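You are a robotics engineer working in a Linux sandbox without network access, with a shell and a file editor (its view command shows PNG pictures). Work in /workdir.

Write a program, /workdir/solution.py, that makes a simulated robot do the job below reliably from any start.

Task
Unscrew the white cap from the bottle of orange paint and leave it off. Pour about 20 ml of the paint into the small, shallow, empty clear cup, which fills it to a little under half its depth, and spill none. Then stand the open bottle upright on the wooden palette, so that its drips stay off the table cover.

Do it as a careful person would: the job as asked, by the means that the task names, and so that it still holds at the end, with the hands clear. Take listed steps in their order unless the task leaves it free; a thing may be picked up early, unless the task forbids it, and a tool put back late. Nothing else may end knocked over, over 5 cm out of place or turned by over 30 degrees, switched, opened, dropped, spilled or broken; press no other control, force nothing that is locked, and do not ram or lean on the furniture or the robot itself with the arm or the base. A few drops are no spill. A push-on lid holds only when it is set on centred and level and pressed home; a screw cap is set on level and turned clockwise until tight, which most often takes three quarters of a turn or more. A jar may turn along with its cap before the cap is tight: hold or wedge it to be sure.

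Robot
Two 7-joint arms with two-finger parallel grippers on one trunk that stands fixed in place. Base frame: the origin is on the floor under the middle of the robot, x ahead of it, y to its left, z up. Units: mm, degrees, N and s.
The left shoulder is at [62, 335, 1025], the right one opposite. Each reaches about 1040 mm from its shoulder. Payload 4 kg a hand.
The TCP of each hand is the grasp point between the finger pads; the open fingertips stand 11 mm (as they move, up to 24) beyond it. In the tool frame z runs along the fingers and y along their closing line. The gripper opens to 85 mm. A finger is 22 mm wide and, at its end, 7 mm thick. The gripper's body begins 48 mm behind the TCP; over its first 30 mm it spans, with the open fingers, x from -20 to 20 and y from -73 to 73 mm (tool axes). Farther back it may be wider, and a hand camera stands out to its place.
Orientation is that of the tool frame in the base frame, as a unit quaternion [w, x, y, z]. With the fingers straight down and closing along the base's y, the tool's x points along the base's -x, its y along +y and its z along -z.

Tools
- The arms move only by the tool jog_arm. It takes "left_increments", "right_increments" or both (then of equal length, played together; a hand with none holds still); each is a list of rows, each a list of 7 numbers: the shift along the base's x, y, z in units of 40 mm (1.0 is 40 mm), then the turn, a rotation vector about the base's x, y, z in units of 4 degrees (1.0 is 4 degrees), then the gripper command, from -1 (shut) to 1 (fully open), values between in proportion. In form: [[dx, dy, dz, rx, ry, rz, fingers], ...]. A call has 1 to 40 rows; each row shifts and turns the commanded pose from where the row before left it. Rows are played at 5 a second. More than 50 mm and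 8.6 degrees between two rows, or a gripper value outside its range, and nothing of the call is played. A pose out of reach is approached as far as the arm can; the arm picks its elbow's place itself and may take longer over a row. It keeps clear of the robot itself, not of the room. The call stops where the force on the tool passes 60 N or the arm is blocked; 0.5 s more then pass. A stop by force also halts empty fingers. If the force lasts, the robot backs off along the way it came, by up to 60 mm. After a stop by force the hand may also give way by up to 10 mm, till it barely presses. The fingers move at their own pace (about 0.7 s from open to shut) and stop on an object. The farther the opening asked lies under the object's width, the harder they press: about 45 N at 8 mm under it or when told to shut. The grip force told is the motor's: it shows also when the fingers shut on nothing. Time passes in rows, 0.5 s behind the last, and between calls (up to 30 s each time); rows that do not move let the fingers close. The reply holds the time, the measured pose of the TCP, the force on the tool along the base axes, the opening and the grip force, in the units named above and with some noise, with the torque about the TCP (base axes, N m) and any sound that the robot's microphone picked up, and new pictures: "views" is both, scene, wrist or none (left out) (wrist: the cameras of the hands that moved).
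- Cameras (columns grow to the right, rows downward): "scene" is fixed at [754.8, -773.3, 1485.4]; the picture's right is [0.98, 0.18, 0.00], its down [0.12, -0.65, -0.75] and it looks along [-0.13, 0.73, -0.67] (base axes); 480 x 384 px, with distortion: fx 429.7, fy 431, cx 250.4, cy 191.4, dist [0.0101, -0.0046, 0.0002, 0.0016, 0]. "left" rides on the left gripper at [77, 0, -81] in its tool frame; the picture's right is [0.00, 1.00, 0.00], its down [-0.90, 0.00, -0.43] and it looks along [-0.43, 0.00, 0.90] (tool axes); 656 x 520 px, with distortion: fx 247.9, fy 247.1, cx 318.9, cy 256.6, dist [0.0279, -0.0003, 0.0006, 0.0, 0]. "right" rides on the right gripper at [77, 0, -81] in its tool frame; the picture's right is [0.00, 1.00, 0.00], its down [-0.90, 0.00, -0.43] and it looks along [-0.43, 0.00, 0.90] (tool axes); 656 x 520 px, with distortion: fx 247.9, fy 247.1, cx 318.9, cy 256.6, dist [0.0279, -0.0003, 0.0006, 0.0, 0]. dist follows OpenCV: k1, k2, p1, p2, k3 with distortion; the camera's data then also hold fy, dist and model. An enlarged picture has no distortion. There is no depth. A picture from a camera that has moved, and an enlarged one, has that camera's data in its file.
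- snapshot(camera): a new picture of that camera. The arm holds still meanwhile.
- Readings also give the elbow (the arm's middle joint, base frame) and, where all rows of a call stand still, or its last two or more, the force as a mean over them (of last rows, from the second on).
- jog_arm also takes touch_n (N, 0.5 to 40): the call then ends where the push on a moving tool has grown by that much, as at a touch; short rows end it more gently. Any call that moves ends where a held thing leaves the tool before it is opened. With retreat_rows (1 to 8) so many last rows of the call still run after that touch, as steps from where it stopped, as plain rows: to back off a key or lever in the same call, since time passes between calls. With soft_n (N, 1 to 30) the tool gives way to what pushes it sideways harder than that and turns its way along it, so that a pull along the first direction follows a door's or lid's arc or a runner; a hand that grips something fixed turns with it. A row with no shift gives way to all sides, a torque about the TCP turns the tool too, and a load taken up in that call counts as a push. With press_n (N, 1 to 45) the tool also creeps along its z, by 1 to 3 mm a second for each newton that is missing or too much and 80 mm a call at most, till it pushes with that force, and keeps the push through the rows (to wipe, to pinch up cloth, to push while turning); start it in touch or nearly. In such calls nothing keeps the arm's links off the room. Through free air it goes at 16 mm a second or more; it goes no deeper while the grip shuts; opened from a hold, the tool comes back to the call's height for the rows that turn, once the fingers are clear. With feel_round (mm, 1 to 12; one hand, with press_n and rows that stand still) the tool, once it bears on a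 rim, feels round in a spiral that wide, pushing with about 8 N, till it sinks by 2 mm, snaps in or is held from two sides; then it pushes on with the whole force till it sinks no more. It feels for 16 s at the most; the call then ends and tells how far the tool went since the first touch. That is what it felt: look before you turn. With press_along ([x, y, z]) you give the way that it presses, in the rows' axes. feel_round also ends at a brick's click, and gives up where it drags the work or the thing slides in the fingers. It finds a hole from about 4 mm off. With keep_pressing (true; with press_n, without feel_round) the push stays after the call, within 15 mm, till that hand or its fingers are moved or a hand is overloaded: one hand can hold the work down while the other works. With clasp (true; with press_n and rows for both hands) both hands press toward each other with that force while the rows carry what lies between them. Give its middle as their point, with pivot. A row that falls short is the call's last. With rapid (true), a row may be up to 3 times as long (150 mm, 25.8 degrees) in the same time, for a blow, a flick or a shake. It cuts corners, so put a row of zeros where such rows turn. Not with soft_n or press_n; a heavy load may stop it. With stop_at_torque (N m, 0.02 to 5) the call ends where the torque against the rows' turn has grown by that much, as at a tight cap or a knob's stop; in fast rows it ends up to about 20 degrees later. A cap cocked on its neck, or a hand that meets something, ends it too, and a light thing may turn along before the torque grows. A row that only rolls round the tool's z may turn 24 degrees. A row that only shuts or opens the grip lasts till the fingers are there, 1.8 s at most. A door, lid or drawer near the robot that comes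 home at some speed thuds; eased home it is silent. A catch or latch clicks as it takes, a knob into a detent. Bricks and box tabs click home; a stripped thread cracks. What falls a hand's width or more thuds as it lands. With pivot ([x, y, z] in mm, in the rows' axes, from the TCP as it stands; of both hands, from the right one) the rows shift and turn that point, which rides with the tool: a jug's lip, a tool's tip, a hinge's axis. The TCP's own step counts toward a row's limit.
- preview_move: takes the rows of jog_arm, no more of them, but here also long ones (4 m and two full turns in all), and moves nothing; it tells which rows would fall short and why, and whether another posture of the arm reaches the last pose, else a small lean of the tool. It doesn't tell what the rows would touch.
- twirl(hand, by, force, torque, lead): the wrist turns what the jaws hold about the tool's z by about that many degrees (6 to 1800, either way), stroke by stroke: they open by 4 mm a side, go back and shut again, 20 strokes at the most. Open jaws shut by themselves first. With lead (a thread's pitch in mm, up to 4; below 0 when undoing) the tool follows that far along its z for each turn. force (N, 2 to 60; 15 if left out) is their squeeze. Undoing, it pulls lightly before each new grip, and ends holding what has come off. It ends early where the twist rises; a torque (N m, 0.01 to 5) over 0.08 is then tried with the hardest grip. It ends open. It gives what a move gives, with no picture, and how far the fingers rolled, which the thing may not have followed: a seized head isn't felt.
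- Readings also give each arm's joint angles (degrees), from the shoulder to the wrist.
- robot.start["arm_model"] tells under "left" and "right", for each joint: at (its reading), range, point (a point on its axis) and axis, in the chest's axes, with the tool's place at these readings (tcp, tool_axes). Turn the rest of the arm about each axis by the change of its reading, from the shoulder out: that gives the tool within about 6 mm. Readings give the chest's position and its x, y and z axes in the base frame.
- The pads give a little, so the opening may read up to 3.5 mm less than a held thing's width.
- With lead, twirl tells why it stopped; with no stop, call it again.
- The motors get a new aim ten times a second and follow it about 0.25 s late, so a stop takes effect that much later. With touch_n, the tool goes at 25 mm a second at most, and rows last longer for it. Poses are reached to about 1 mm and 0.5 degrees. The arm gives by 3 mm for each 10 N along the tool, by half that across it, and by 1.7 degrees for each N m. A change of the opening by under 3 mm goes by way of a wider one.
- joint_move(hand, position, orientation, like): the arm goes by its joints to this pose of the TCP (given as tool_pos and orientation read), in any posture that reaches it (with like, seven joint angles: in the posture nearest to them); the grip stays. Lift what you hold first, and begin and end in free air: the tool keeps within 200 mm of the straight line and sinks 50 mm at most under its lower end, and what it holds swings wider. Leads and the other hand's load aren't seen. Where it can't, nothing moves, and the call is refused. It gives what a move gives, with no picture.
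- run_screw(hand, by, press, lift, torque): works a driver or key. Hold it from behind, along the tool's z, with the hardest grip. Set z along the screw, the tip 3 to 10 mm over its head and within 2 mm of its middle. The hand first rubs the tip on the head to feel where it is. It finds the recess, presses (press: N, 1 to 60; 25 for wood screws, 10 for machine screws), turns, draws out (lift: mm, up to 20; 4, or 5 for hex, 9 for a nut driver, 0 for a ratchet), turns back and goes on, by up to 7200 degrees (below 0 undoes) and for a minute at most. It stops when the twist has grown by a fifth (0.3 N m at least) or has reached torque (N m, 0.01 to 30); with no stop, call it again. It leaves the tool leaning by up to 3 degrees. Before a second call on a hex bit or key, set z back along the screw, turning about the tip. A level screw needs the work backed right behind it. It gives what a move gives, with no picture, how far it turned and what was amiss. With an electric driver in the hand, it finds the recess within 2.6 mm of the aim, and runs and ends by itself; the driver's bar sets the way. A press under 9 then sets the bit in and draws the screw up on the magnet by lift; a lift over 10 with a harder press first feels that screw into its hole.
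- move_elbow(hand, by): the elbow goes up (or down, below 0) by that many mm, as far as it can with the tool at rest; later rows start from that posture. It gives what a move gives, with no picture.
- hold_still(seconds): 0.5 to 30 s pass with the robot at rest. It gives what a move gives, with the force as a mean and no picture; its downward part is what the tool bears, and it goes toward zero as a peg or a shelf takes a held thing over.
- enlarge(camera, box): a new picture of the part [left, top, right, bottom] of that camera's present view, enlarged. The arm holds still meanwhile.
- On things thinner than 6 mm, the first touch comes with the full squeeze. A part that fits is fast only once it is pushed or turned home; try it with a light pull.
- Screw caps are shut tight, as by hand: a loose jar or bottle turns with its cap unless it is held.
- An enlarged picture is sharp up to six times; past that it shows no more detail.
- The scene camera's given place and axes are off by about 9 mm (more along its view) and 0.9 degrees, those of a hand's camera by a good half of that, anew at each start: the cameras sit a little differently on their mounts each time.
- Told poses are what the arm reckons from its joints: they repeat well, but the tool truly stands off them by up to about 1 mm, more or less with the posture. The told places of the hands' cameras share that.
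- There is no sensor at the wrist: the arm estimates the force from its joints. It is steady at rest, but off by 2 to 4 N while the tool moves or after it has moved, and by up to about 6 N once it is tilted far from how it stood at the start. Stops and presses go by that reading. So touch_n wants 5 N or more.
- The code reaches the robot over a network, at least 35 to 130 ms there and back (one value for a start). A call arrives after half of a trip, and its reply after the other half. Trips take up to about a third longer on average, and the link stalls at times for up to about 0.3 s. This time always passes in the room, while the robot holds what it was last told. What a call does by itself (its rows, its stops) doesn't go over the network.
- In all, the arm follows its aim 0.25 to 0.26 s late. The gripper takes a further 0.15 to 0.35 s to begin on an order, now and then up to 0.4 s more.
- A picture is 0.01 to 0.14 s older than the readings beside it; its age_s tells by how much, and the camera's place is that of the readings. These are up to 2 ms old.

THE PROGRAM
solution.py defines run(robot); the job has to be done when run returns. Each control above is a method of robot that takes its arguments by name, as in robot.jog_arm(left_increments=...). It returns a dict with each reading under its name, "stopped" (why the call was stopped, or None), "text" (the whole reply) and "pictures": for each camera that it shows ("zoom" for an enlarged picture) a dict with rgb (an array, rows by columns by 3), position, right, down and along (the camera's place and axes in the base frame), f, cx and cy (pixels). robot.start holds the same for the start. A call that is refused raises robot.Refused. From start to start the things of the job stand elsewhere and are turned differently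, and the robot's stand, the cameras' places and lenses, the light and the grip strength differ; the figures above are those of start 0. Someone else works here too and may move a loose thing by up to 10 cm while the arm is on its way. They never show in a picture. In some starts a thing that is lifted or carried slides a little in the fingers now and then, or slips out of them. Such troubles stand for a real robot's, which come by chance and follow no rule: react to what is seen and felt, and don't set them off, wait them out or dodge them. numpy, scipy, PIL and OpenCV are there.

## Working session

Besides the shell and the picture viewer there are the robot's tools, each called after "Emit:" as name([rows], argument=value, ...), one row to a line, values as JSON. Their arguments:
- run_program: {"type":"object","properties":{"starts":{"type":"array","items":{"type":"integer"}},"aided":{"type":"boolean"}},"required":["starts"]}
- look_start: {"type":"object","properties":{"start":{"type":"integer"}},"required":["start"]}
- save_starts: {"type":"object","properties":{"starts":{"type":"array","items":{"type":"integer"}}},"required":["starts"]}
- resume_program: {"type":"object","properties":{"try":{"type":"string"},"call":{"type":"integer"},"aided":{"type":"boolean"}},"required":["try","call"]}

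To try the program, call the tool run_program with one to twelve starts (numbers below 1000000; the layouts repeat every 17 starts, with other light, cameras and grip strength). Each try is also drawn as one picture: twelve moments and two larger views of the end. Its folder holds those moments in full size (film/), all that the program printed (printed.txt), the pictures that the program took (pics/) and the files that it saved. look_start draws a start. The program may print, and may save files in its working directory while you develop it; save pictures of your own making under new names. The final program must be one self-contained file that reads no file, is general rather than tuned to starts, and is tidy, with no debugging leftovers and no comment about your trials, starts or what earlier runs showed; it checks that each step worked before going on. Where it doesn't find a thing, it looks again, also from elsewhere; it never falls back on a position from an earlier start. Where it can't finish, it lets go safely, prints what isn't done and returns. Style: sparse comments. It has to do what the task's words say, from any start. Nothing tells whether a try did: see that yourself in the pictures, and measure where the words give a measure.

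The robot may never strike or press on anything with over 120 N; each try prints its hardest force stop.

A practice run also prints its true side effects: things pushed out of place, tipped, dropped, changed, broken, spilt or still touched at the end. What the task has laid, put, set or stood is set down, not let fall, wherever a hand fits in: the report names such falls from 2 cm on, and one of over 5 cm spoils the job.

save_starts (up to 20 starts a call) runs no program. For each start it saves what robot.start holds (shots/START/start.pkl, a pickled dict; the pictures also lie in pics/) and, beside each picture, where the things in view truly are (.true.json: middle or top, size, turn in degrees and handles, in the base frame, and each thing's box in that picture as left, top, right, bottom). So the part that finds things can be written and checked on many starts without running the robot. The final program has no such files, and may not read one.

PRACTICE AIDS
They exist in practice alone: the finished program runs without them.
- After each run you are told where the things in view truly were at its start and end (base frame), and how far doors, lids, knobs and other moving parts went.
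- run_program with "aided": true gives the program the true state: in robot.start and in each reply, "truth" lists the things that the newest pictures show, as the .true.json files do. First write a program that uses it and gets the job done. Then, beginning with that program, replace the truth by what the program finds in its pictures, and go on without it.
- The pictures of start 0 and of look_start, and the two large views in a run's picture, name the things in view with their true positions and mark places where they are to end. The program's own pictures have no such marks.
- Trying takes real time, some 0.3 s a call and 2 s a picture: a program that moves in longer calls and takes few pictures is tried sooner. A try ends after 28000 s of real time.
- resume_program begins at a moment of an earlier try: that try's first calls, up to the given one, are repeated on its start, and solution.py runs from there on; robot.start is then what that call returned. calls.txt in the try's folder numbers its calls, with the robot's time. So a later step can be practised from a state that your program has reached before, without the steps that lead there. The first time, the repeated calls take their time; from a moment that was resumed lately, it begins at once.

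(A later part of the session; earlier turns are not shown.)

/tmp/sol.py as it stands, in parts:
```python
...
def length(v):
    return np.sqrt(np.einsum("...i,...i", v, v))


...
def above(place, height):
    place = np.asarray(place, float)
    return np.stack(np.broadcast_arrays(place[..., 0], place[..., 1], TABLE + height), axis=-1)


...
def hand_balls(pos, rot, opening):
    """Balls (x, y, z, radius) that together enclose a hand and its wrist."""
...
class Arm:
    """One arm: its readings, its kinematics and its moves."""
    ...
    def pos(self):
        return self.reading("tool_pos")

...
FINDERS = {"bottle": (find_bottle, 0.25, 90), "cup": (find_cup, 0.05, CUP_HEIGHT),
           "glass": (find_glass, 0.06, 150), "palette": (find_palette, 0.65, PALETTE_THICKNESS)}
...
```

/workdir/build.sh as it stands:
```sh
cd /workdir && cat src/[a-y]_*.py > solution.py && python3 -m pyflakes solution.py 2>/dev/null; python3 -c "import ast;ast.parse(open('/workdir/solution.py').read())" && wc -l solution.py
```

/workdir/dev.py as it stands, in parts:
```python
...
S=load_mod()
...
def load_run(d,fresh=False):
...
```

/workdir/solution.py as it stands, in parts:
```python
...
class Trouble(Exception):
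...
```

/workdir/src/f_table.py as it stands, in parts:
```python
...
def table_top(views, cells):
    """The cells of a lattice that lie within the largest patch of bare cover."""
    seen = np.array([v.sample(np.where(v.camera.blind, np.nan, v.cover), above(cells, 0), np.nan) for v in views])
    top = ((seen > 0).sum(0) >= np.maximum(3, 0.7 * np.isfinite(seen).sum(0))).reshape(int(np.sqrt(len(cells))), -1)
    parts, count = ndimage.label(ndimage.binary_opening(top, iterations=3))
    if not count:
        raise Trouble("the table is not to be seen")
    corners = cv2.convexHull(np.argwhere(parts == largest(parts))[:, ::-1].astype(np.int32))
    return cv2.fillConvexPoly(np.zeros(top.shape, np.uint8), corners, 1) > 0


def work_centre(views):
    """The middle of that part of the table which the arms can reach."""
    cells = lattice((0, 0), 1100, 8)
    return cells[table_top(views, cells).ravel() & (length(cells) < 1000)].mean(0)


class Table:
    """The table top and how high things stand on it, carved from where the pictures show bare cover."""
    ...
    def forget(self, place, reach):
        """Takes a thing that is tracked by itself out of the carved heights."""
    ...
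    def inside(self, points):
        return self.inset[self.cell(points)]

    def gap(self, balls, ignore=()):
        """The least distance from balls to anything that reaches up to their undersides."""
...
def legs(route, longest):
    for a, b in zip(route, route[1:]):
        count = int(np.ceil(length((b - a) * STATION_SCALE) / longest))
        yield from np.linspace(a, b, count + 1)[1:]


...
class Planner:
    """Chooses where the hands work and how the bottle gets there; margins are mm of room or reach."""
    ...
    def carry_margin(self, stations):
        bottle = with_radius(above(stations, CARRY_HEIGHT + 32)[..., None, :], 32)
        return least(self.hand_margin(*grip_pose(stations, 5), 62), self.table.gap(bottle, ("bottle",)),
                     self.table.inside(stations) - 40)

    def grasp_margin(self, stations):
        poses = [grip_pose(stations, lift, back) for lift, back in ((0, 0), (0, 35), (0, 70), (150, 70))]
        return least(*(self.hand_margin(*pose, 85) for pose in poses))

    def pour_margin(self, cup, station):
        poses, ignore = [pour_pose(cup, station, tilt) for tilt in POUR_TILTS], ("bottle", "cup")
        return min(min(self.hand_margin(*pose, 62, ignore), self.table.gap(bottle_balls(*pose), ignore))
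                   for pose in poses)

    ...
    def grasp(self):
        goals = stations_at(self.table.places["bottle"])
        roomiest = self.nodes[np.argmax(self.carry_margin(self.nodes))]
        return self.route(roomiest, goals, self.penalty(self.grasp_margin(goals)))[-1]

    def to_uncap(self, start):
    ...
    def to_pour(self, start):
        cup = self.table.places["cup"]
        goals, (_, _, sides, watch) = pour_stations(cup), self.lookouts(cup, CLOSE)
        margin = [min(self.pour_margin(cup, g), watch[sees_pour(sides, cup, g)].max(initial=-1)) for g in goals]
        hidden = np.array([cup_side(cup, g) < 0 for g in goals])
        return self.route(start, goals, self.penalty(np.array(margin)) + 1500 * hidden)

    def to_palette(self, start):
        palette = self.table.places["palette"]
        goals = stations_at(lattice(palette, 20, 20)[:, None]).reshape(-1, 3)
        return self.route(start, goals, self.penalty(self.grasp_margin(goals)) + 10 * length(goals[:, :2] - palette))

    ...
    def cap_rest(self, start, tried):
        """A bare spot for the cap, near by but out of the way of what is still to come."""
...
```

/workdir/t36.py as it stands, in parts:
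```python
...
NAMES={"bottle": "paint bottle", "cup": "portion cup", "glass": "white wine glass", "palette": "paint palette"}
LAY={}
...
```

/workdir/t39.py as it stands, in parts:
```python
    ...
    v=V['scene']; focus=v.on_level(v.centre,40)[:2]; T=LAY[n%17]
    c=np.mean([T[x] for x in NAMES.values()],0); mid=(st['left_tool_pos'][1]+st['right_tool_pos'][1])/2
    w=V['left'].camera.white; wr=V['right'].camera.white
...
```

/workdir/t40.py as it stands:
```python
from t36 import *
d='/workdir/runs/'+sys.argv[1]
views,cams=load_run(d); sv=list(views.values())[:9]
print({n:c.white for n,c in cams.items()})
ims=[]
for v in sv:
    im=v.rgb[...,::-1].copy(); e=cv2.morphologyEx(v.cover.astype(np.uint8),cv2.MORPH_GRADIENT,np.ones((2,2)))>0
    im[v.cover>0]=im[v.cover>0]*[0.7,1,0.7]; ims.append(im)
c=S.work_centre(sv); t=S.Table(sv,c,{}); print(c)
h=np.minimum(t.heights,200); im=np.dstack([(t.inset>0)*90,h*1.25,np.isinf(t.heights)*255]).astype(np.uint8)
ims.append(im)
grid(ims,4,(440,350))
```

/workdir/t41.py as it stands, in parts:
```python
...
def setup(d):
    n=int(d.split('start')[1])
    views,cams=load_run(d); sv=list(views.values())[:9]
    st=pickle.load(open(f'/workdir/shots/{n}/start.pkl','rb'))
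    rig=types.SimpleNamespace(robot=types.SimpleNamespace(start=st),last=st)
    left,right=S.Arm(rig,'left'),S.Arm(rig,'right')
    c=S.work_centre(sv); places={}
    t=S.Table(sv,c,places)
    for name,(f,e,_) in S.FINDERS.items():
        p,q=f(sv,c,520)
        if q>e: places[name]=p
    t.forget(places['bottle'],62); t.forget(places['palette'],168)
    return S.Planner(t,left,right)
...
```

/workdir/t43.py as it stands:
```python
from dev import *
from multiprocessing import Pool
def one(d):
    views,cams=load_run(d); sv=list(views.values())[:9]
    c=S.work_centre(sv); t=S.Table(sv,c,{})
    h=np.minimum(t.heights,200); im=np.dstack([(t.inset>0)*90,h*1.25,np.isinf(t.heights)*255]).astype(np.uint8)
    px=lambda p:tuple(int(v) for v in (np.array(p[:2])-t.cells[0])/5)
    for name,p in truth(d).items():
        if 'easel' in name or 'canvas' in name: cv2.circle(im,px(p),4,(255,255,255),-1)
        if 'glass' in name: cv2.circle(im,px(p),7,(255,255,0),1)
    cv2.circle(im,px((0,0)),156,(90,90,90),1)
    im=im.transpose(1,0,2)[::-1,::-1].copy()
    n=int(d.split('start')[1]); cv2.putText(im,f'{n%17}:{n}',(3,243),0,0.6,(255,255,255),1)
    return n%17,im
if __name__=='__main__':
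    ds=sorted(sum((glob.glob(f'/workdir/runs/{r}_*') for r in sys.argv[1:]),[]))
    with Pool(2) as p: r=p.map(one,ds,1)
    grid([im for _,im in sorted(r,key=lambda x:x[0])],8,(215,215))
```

View /workdir/m2.png

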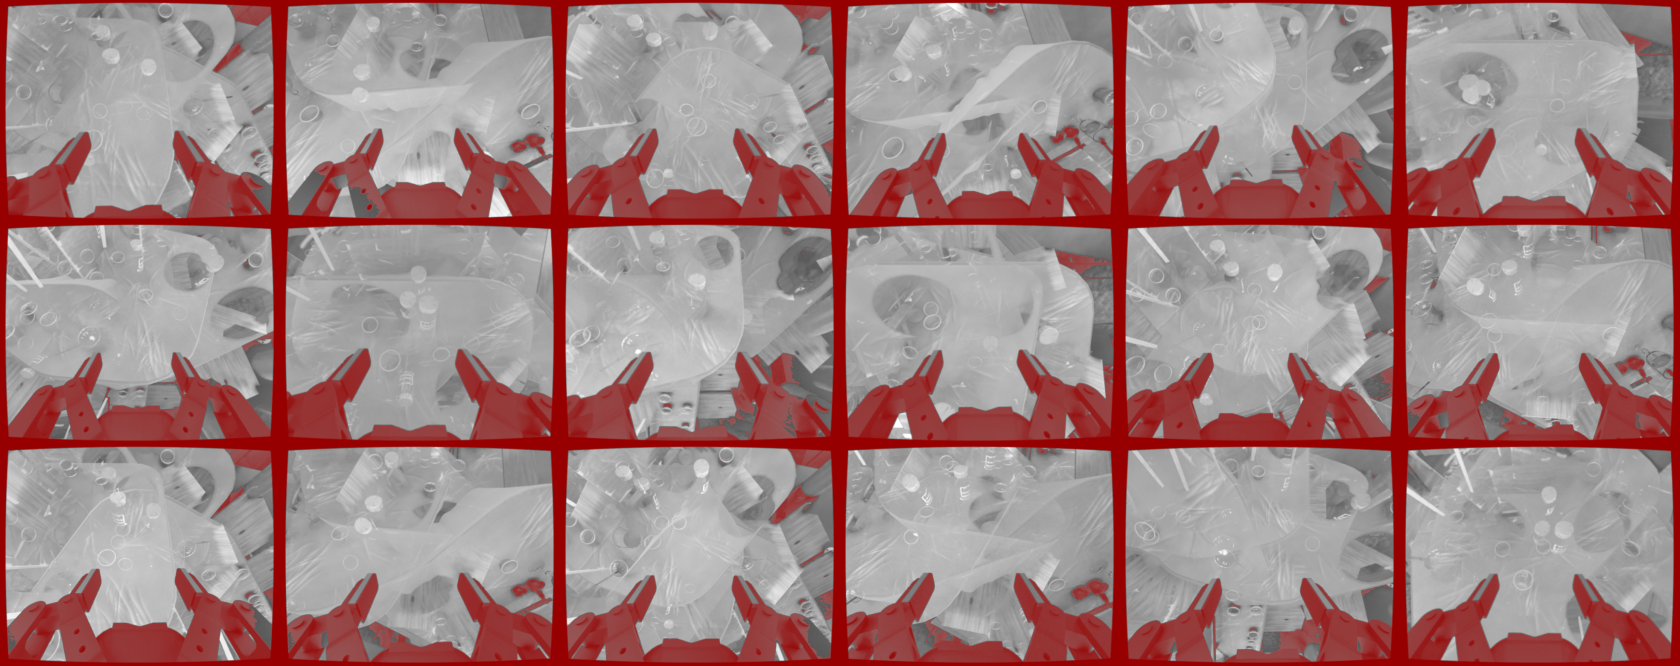

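View /workdir/m.png

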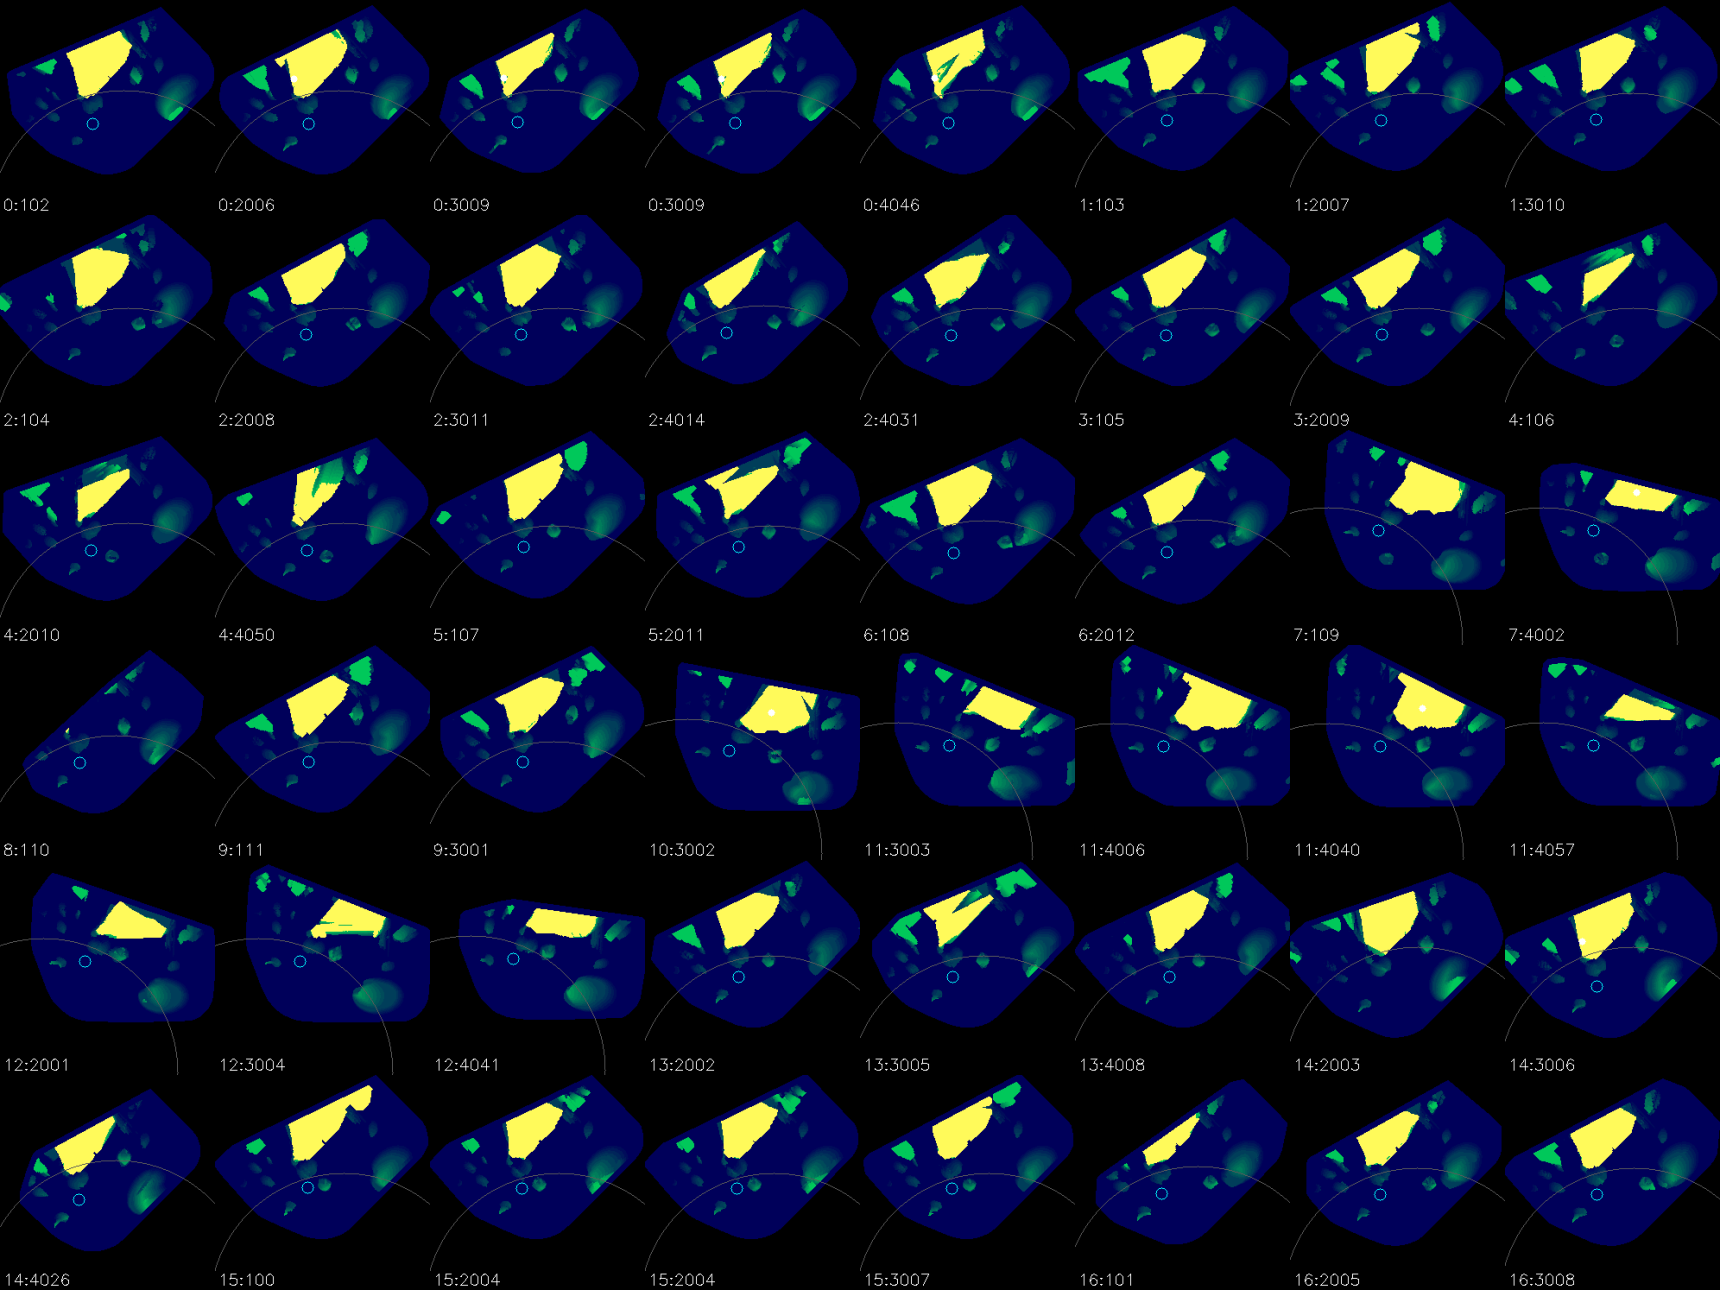

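```bash
cd /workdir && grep -n "blind" src/*.py && grep -n "stow_cap\|self.spots" src/*.py && cat t36.py && python3 t40.py 016_start110
```

```text
src/c_view.py:17:        self.name, self.white, self.blind = name, np.ones(3), False
src/c_view.py:25:        self.blind = light < 0.55
src/f_table.py:7:    seen = np.array([v.sample(np.where(v.camera.blind, np.nan, v.cover), above(cells, 0), np.nan) for v in views])
src/f_table.py:156:        self.spots = places[table.inside(places) > 35]
src/f_table.py:157:        stations = stations_at(self.spots[:, None]).reshape(-1, 3)
src/f_table.py:256:        spots = stations_at(self.spots[:, None], [0, -45, 45, 90]).reshape(-1, 3)
src/g_job.py:290:    def stow_cap(self):
src/g_job.py:449:        job.stow_cap()
from dev import *
from multiprocessing import Pool
NAMES={"bottle": "paint bottle", "cup": "portion cup", "glass": "white wine glass", "palette": "paint palette"}
LAY={}
for f in glob.glob('/workdir/shots/*/start.pkl'):
    n=int(f.split('/')[-2]); LAY.setdefault(n%17,{}).update(truth(f'start{n}'))
def one(d):
    n=int(d.split('start')[1])
    views,cams=load_run(d); sv=list(views.values())[:9]
    T=LAY[n%17]; c=S.work_centre(sv)
    far=max(abs(T[x]-c).max() for x in [*NAMES.values(),'round brush'])
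    s=f"{os.path.basename(d):16s} L{n%17:<2d} c={c.round()} far={far:.0f} "
    t=time.time(); bad=''
    for name,(f,enough,_) in S.FINDERS.items():
        p,q=f(sv,c,520); e=S.length(p-T[NAMES[name]]); s+=f" {name} {e:.0f}/{q:.3f}"
        if e>10 or q<enough: bad+=' <<< '+name
    return s+f" {time.time()-t:.0f}s"+bad
if __name__=='__main__':
    ds=sorted(sum([glob.glob(f'/workdir/runs/{k}_*') for k in sys.argv[1:]],[]))
    with Pool(2) as p:
        for s in p.imap(one,ds): print(s,flush=True)
{'scene': array([160., 157., 166.]), 'left': array([153., 144., 149.]), 'right': array([156., 149., 156.])}
[684.5  49.7]
```

View /workdir/m.png

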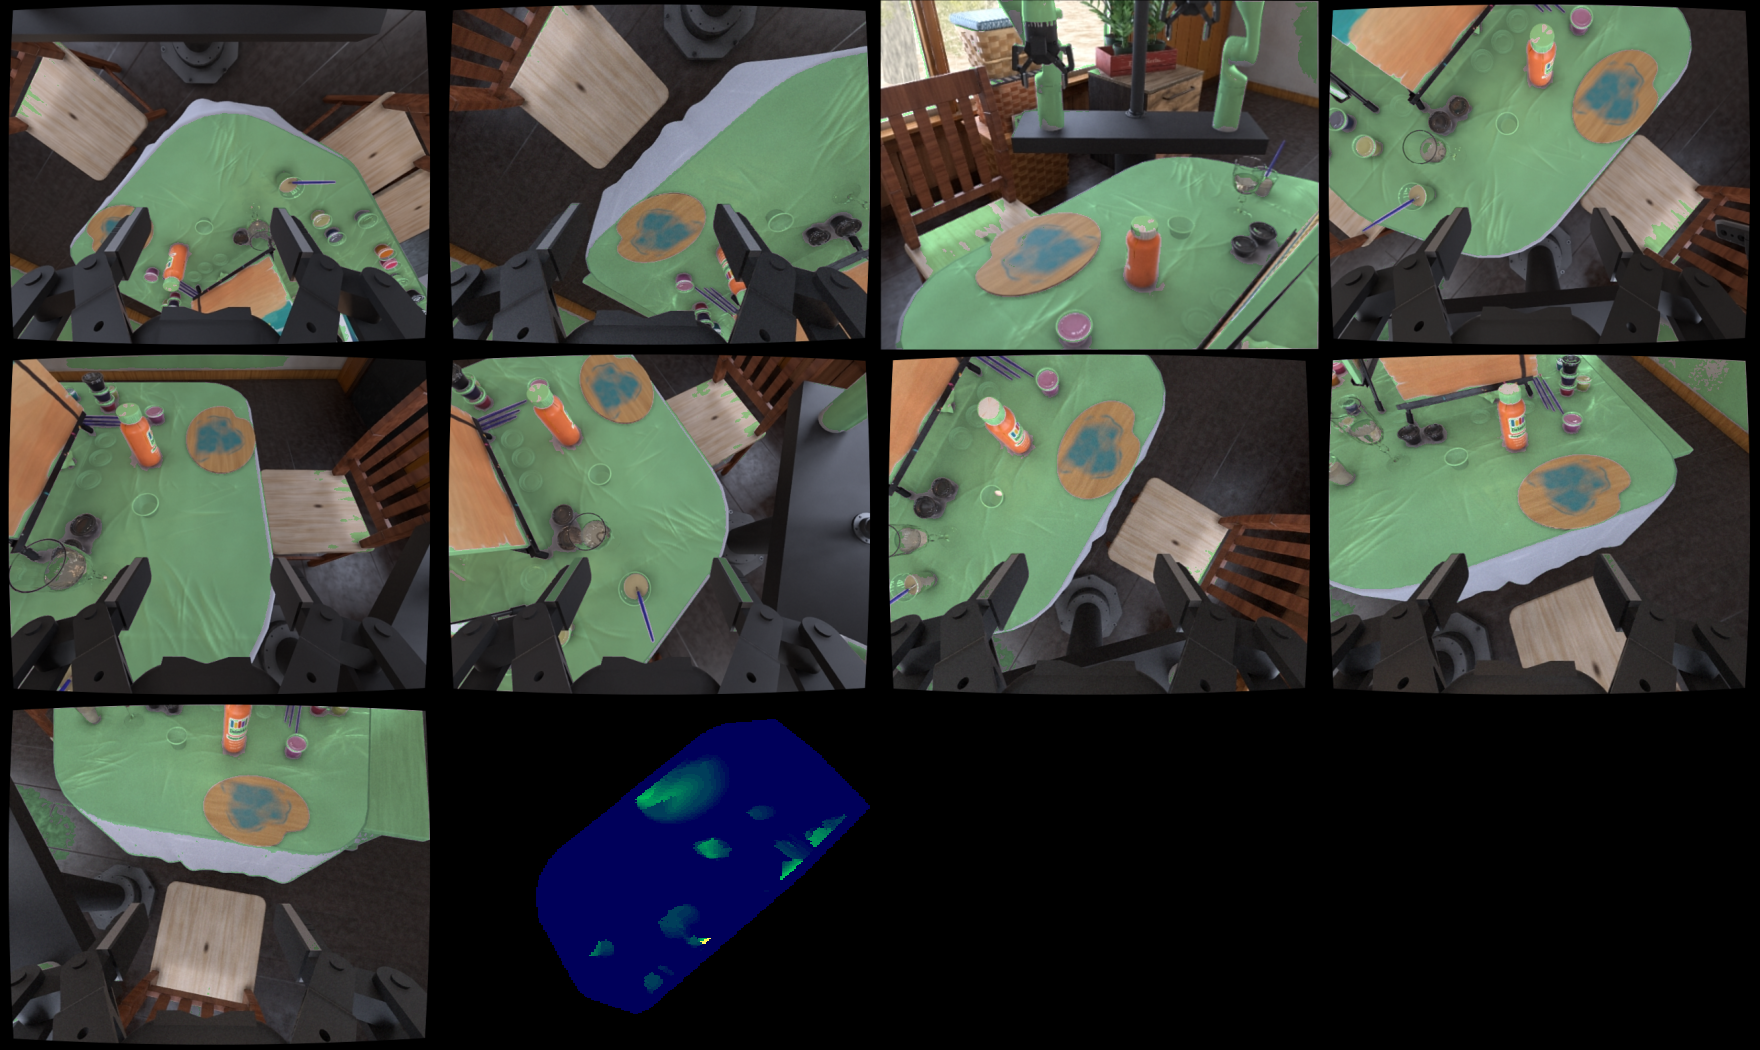

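```bash
cd /workdir && sed -i 's/np.maximum(3, 0.7 \* np.isfinite(seen)/np.maximum(2, 0.7 * np.isfinite(seen)/' src/f_table.py && python3 t43.py 016 020 022 027; sed -i 's/np.maximum(2, 0.7 \* np.isfinite(seen)/np.maximum(3, 0.7 * np.isfinite(seen)/' src/f_table.py; python3 -c "
import cv2; m=cv2.imread('m.png'); cv2.imwrite('m.png',cv2.resize(m,None,fx=0.75,fy=0.75,interpolation=cv2.INTER_AREA))"
```

```text
(no output)
```

View /workdir/m.png

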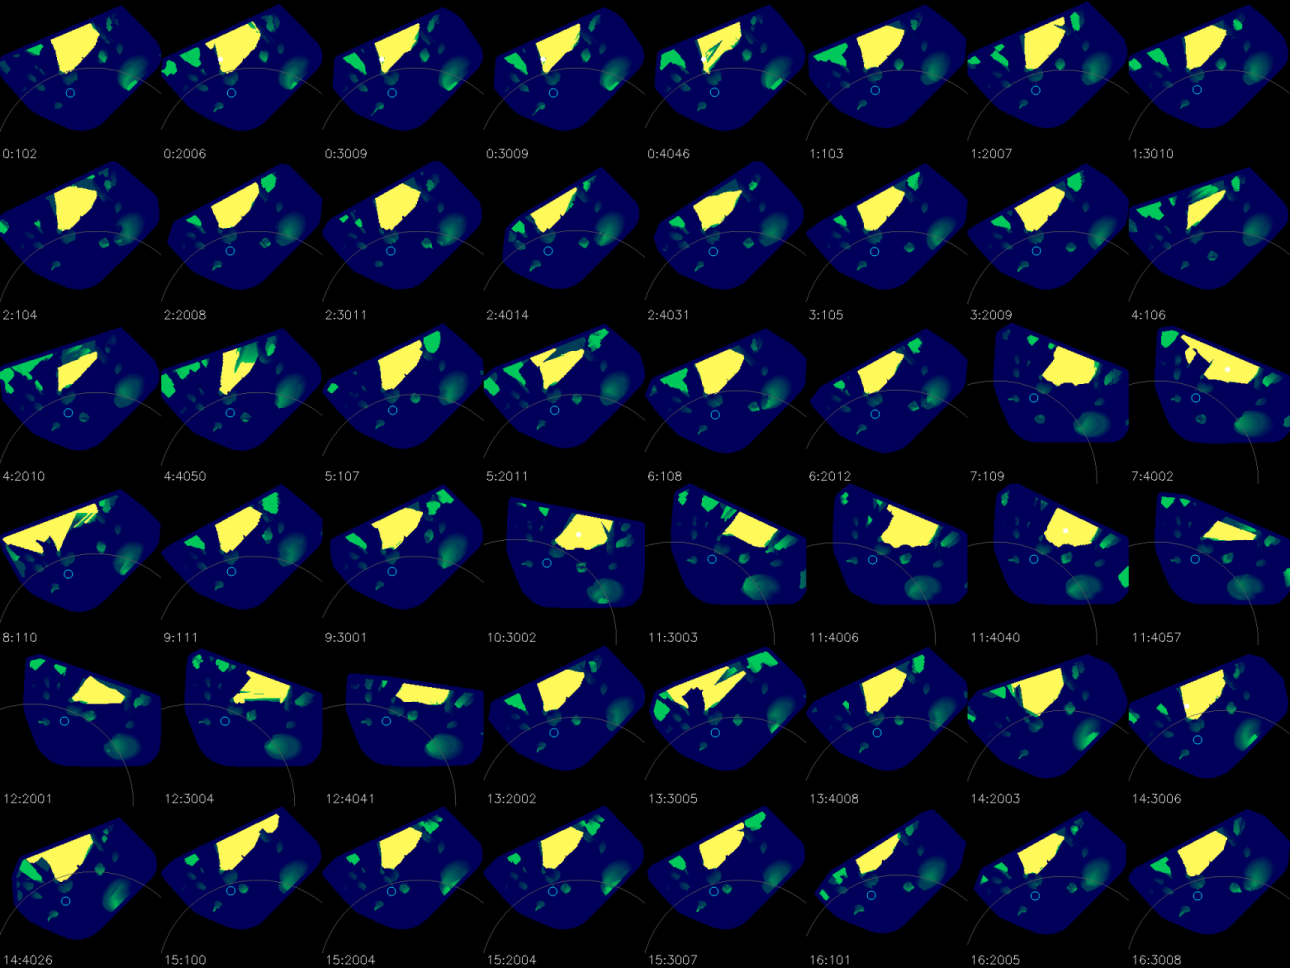

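```bash
cd /workdir && sed -i 's/np.maximum(3, 0.7 \* np.isfinite(seen)/np.maximum(2, 0.7 * np.isfinite(seen)/' src/f_table.py && cat > t45.py <<'E'
from t36 import *
def one(d):
    n=int(d.split('start')[1])
    views,cams=load_run(d); sv=list(views.values())[:9]
    st=pickle.load(open(f'/workdir/shots/{n}/start.pkl','rb')); last=dict(st)
    rig=types.SimpleNamespace(robot=types.SimpleNamespace(start=st),last=last)
    left,right=S.Arm(rig,'left'),S.Arm(rig,'right')
    T=LAY[n%17]; c=S.work_centre(sv); places={}; t=S.Table(sv,c,places)
    s=f"L{n%17:<2d} {n} far={max(abs(T[x]-c).max() for x in NAMES.values()):.0f}"; bad=''
    for name,(f,e,_) in S.FINDERS.items():
        p,q=f(sv,c,520); err=S.length(p-T[NAMES[name]]); s+=f" {err:.0f}/{q:.2f}"
        if q>e: places[name]=p
        else: places[name]=T[NAMES[name]]
        if err>10 or q<e: bad+=' <<< '+name
    t.forget(places['bottle'],62); t.forget(places['palette'],168)
    P=S.Planner(t,left,right)
    try:
        g=P.grasp(); s+=f" grasp {g[2]:.0f}:{P.grasp_margin(g):.0f}"
        u=P.to_uncap(g)[-1]; places['bottle']=u[:2]; last['left_tool_pos']=S.above(u,240)
        t0=time.time(); pos,rot=P.cap_rest(u,[]); s+=f" cap {pos[:2].round()} d={S.length(pos[:2]-u[:2]):.0f} in={t.inside(pos):.0f} gap={t.gap(S.hand_balls(pos,rot,70)):.0f} {time.time()-t0:.1f}s"
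        places['cap']=pos[:2]
        r=P.to_pour(u); s+=f" pour {P.pour_margin(places['cup'],r[-1]):.0f} way {min(P.carry_margin(x) for x in (r[0],*S.legs(r,10))):.0f}"
        r=P.to_palette(r[-1]); s+=f" pal {P.grasp_margin(r[-1]):.0f} way {min(P.carry_margin(x) for x in (r[0],*S.legs(r,10))):.0f}"
    except Exception as ex: bad+=' <<< '+repr(ex)
    return n%17,s+bad
if __name__=='__main__':
    ds=sorted(sum([glob.glob(f'/workdir/runs/{k}_*') for k in sys.argv[1:]],[]))
    with Pool(2) as p: r=p.map(one,ds,1)
    for _,s in sorted(r): print(s)
E
time python3 t45.py 016 020 022 027
```

```text
L0  102 far=411 1/0.48 2/0.10 1/0.17 3/0.97 grasp 10:47 cap [419. 192.] d=246 in=97 gap=52 0.9s pour 52 way 18 pal 97 way 18
L0  2006 far=409 1/0.50 1/0.13 1/0.21 4/0.99 grasp 10:43 cap [396. 166.] d=238 in=84 gap=42 0.8s pour 58 way 18 pal 96 way 18
L0  3009 far=405 1/0.55 1/0.13 1/0.17 5/0.99 grasp 10:33 cap [394. 162.] d=247 in=84 gap=40 0.8s pour 72 way 18 pal 96 way 18
L0  3009 far=405 1/0.56 1/0.13 1/0.17 5/0.99 grasp 10:33 cap [394. 162.] d=247 in=84 gap=40 0.7s pour 72 way 18 pal 96 way 18
L0  4046 far=404 3/0.58 2/0.13 1/0.18 3/0.97 grasp 10:36 cap [416. 185.] d=246 in=103 gap=51 0.8s pour 72 way 18 pal 96 way 18
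L1  103 far=374 1/0.52 1/0.11 1/0.19 3/0.99 grasp 30:70 cap [445. 179.] d=212 in=111 gap=50 0.8s pour 45 way 18 pal 80 way 18
L1  2007 far=372 2/0.59 2/0.12 2/0.20 4/0.99 grasp 20:57 cap [435. 189.] d=229 in=92 gap=54 0.8s pour 50 way 18 pal 83 way 18
L1  3010 far=373 1/0.58 1/0.12 0/0.19 2/0.99 grasp 30:70 cap [445. 178.] d=212 in=111 gap=50 0.8s pour 49 way 18 pal 90 way 18
L2  104 far=373 0/0.45 0/0.12 1/0.22 2/0.99 grasp 50:73 cap [433. 214.] d=257 in=87 gap=43 0.8s pour 44 way 18 pal 90 way 18
L2  2008 far=373 1/0.53 2/0.12 1/0.15 2/0.98 grasp 50:80 cap [420. 178.] d=238 in=89 gap=62 0.8s pour 39 way 18 pal 90 way 18
L2  3011 far=372 1/0.43 1/0.11 2/0.16 4/0.99 grasp -10:123 cap [445. 249.] d=280 in=85 gap=46 0.8s pour 50 way 18 pal 98 way 18
L2  4014 far=342 0/0.52 0/0.12 1/0.17 4/1.00 grasp 60:87 cap [429. 195.] d=246 in=87 gap=47 0.7s pour 40 way 18 pal 83 way 18
L2  4031 far=369 1/0.52 1/0.13 2/0.18 2/0.99 grasp 50:69 cap [433. 210.] d=247 in=89 gap=49 0.7s pour 41 way 18 pal 87 way 18
L3  105 far=424 3/0.52 2/0.12 3/0.20 3/0.98 grasp -10:117 cap [433. 224.] d=266 in=78 gap=40 0.8s pour 48 way 18 pal 75 way 18
L3  2009 far=429 0/0.48 1/0.11 1/0.15 5/0.98 grasp 50:62 cap [431. 193.] d=238 in=93 gap=47 0.8s pour 41 way 18 pal 73 way 18
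L4  106 far=374 1/0.45 1/0.11 1/0.19 1/0.99 grasp 20:42 cap [613. 347.] d=289 in=196 gap=45 0.9s pour 72 way 18 pal 90 way 18
L4  2010 far=372 0/0.47 1/0.12 2/0.21 4/0.99 grasp 20:42 cap [614. 345.] d=289 in=195 gap=45 0.9s pour 71 way 18 pal 83 way 18
L4  4050 far=376 0/0.48 1/0.13 1/0.21 3/0.99 grasp 20:43 cap [614. 349.] d=289 in=191 gap=46 0.8s pour 79 way 18 pal 87 way 18
L5  107 far=385 1/0.57 2/0.09 1/0.19 4/0.99 grasp 30:59 cap [461. 179.] d=204 in=83 gap=44 0.8s pour 113 way 18 pal 83 way 18
L5  2011 far=389 1/0.57 2/0.09 3/0.20 2/0.99 grasp 30:60 cap [462. 183.] d=204 in=78 gap=43 0.9s pour 83 way 18 pal 82 way 18
L6  108 far=385 0/0.48 1/0.10 1/0.16 4/0.99 grasp 60:69 cap [405. 131.] d=221 in=108 gap=59 0.9s pour 31 way 18 pal 101 way 18
L6  2012 far=374 1/0.50 1/0.12 1/0.16 4/0.99 grasp 50:58 cap [401. 132.] d=221 in=103 gap=61 0.8s pour 33 way 18 pal 90 way 18
L7  109 far=346 0/0.48 1/0.12 1/0.20 3/1.00 grasp 50:71 <<< Trouble('there is no bare spot for the cap')
L7  4002 far=348 1/0.57 2/0.13 2/0.16 3/0.99 grasp 50:72 cap [ 520. -126.] d=137 in=65 gap=22 0.9s pour 57 way 18 pal 35 way 18
L8  110 far=375 2/0.50 1/0.10 3/0.14 3/0.98 grasp 10:72 cap [458. 173.] d=216 in=120 gap=45 0.8s pour 75 way 18 pal 76 way 18
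L9  111 far=387 3/0.46 2/0.10 2/0.19 4/0.98 grasp 10:32 cap [463. 133.] d=210 in=93 gap=64 0.8s pour 55 way 18 pal 97 way 18
L9  3001 far=383 2/0.47 1/0.10 3/0.21 4/0.99 grasp 0:35 cap [476. 141.] d=216 in=100 gap=57 0.8s pour 61 way 18 pal 100 way 18
L10 3002 far=323 2/0.49 1/0.11 1/0.15 4/1.00 grasp 40:83 cap [497. -79.] d=187 in=74 gap=30 1.4s pour 35 way 18 pal 24 way 18
L11 3003 far=287 2/0.46 2/0.10 2/0.19 5/1.00 grasp 20:68 cap [ 531. -114.] d=137 in=57 gap=22 1.0s pour 72 way 18 pal 43 way 18
L11 4006 far=286 1/0.45 1/0.12 1/0.20 6/0.99 grasp 20:61 cap [ 548. -103.] d=120 in=49 gap=10 1.0s pour 44 way 18 pal 44 way 18
L11 4040 far=285 1/0.43 1/0.11 1/0.21 4/0.99 grasp 20:62 cap [ 529. -116.] d=137 in=57 gap=25 0.9s pour 44 way 18 pal 43 way 18
L11 4057 far=285 0/0.45 1/0.11 1/0.20 5/1.00 grasp 10:74 cap [ 531. -116.] d=137 in=56 gap=36 0.8s pour 44 way 18 pal 44 way 18
L12 2001 far=327 0/0.60 0/0.12 1/0.20 3/0.99 grasp 50:35 cap [523. -97.] d=154 in=89 gap=33 1.0s pour 73 way 18 pal 42 way 18
L12 3004 far=326 0/0.53 0/0.13 1/0.21 3/1.00 grasp 20:44 cap [534. -86.] d=154 in=76 gap=34 1.0s pour 79 way 18 pal 42 way 18
L12 4041 far=327 2/0.51 1/0.10 1/0.15 2/1.00 grasp 40:43 cap [534. -85.] d=161 in=78 gap=35 0.8s pour 79 way 18 pal 42 way 18
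L13 2002 far=429 2/0.49 1/0.12 1/0.19 3/0.98 grasp 30:61 cap [461. 169.] d=243 in=87 gap=48 0.8s pour 75 way 18 pal 83 way 18
L13 3005 far=428 1/0.51 1/0.10 1/0.20 4/0.98 grasp 30:62 cap [461. 192.] d=266 in=78 gap=40 0.8s pour 75 way 18 pal 87 way 18
L13 4008 far=432 0/0.46 1/0.08 1/0.17 2/0.99 grasp 40:76 cap [463. 112.] d=193 in=100 gap=80 0.7s pour 46 way 18 pal 83 way 18
L14 2003 far=309 2/0.56 1/0.09 1/0.16 4/0.98 grasp 30:53 cap [376. 144.] d=263 in=117 gap=73 0.8s pour 71 way 18 pal 72 way 18
L14 3006 far=307 2/0.50 1/0.09 0/0.18 6/0.99 grasp 40:49 cap [385. 154.] d=258 in=132 gap=63 0.8s pour 70 way 18 pal 72 way 18
L14 4026 far=286 2/0.60 1/0.11 1/0.15 3/0.98 grasp 20:53 cap [374. 145.] d=274 in=116 gap=76 0.8s pour 88 way 18 pal 69 way 18
L15 100 far=400 1/0.54 2/0.10 2/0.18 1/1.00 grasp 80:44 cap [500. 208.] d=178 in=85 gap=47 0.9s pour 84 way 18 pal 120 way 18
L15 2004 far=397 2/0.51 1/0.09 1/0.17 5/0.98 grasp 80:45 cap [500. 205.] d=178 in=85 gap=49 0.8s pour 87 way 18 pal 118 way 18
L15 2004 far=398 2/0.51 1/0.10 1/0.17 5/0.99 grasp 80:45 cap [500. 206.] d=178 in=84 gap=49 0.9s pour 83 way 18 pal 118 way 18
L15 3007 far=399 1/0.50 1/0.09 1/0.12 3/0.99 grasp 80:46 cap [500. 207.] d=178 in=82 gap=44 0.8s pour 87 way 18 pal 119 way 18
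L16 101 far=347 1/0.46 1/0.11 2/0.16 2/0.98 grasp 50:69 cap [437. 152.] d=226 in=107 gap=66 0.8s pour 52 way 18 pal 87 way 18
L16 2005 far=367 1/0.44 0/0.11 1/0.20 2/0.99 grasp 50:69 cap [457. 136.] d=204 in=126 gap=74 0.8s pour 63 way 18 pal 83 way 18
L16 3008 far=377 2/0.50 3/0.09 3/0.16 1/0.99 grasp 50:69 cap [445. 146.] d=216 in=115 gap=71 0.8s pour 67 way 18 pal 87 way 18
real	5m29.987s
user	10m21.723s
sys	0m27.836s
```

```bash
cd /workdir && sh build.sh && python3 - <<'E'
import pickle,numpy as np
keys=[tuple(np.round(pickle.load(open(f'shots/{n}/start.pkl','rb'))['left_tool_pos'][:2]).tolist()) for n in (4002,4040,3002,2001)]
print(keys,[np.round(pickle.load(open(f'shots/{n}/start.pkl','rb'))['left_tool_pos'][:2]) for n in (109,4006)])
open('solution.py','a').write(f'''

_rest = Planner.cap_rest
def _forced(self, start, tried):
    if tuple(np.round(self.left.rig.robot.start["left_tool_pos"][:2])) in {keys} and not hasattr(self, "forced"):
        self.forced = True
        raise Trouble("forced")
    return _rest(self, start, tried)
Planner.cap_rest = _forced
''')
E
```

```text
1445 solution.py
[(377.0, -1.0), (543.0, -25.0), (376.0, -12.0), (543.0, -24.0)] [array([371., -64.]), array([542., -43.])]
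```

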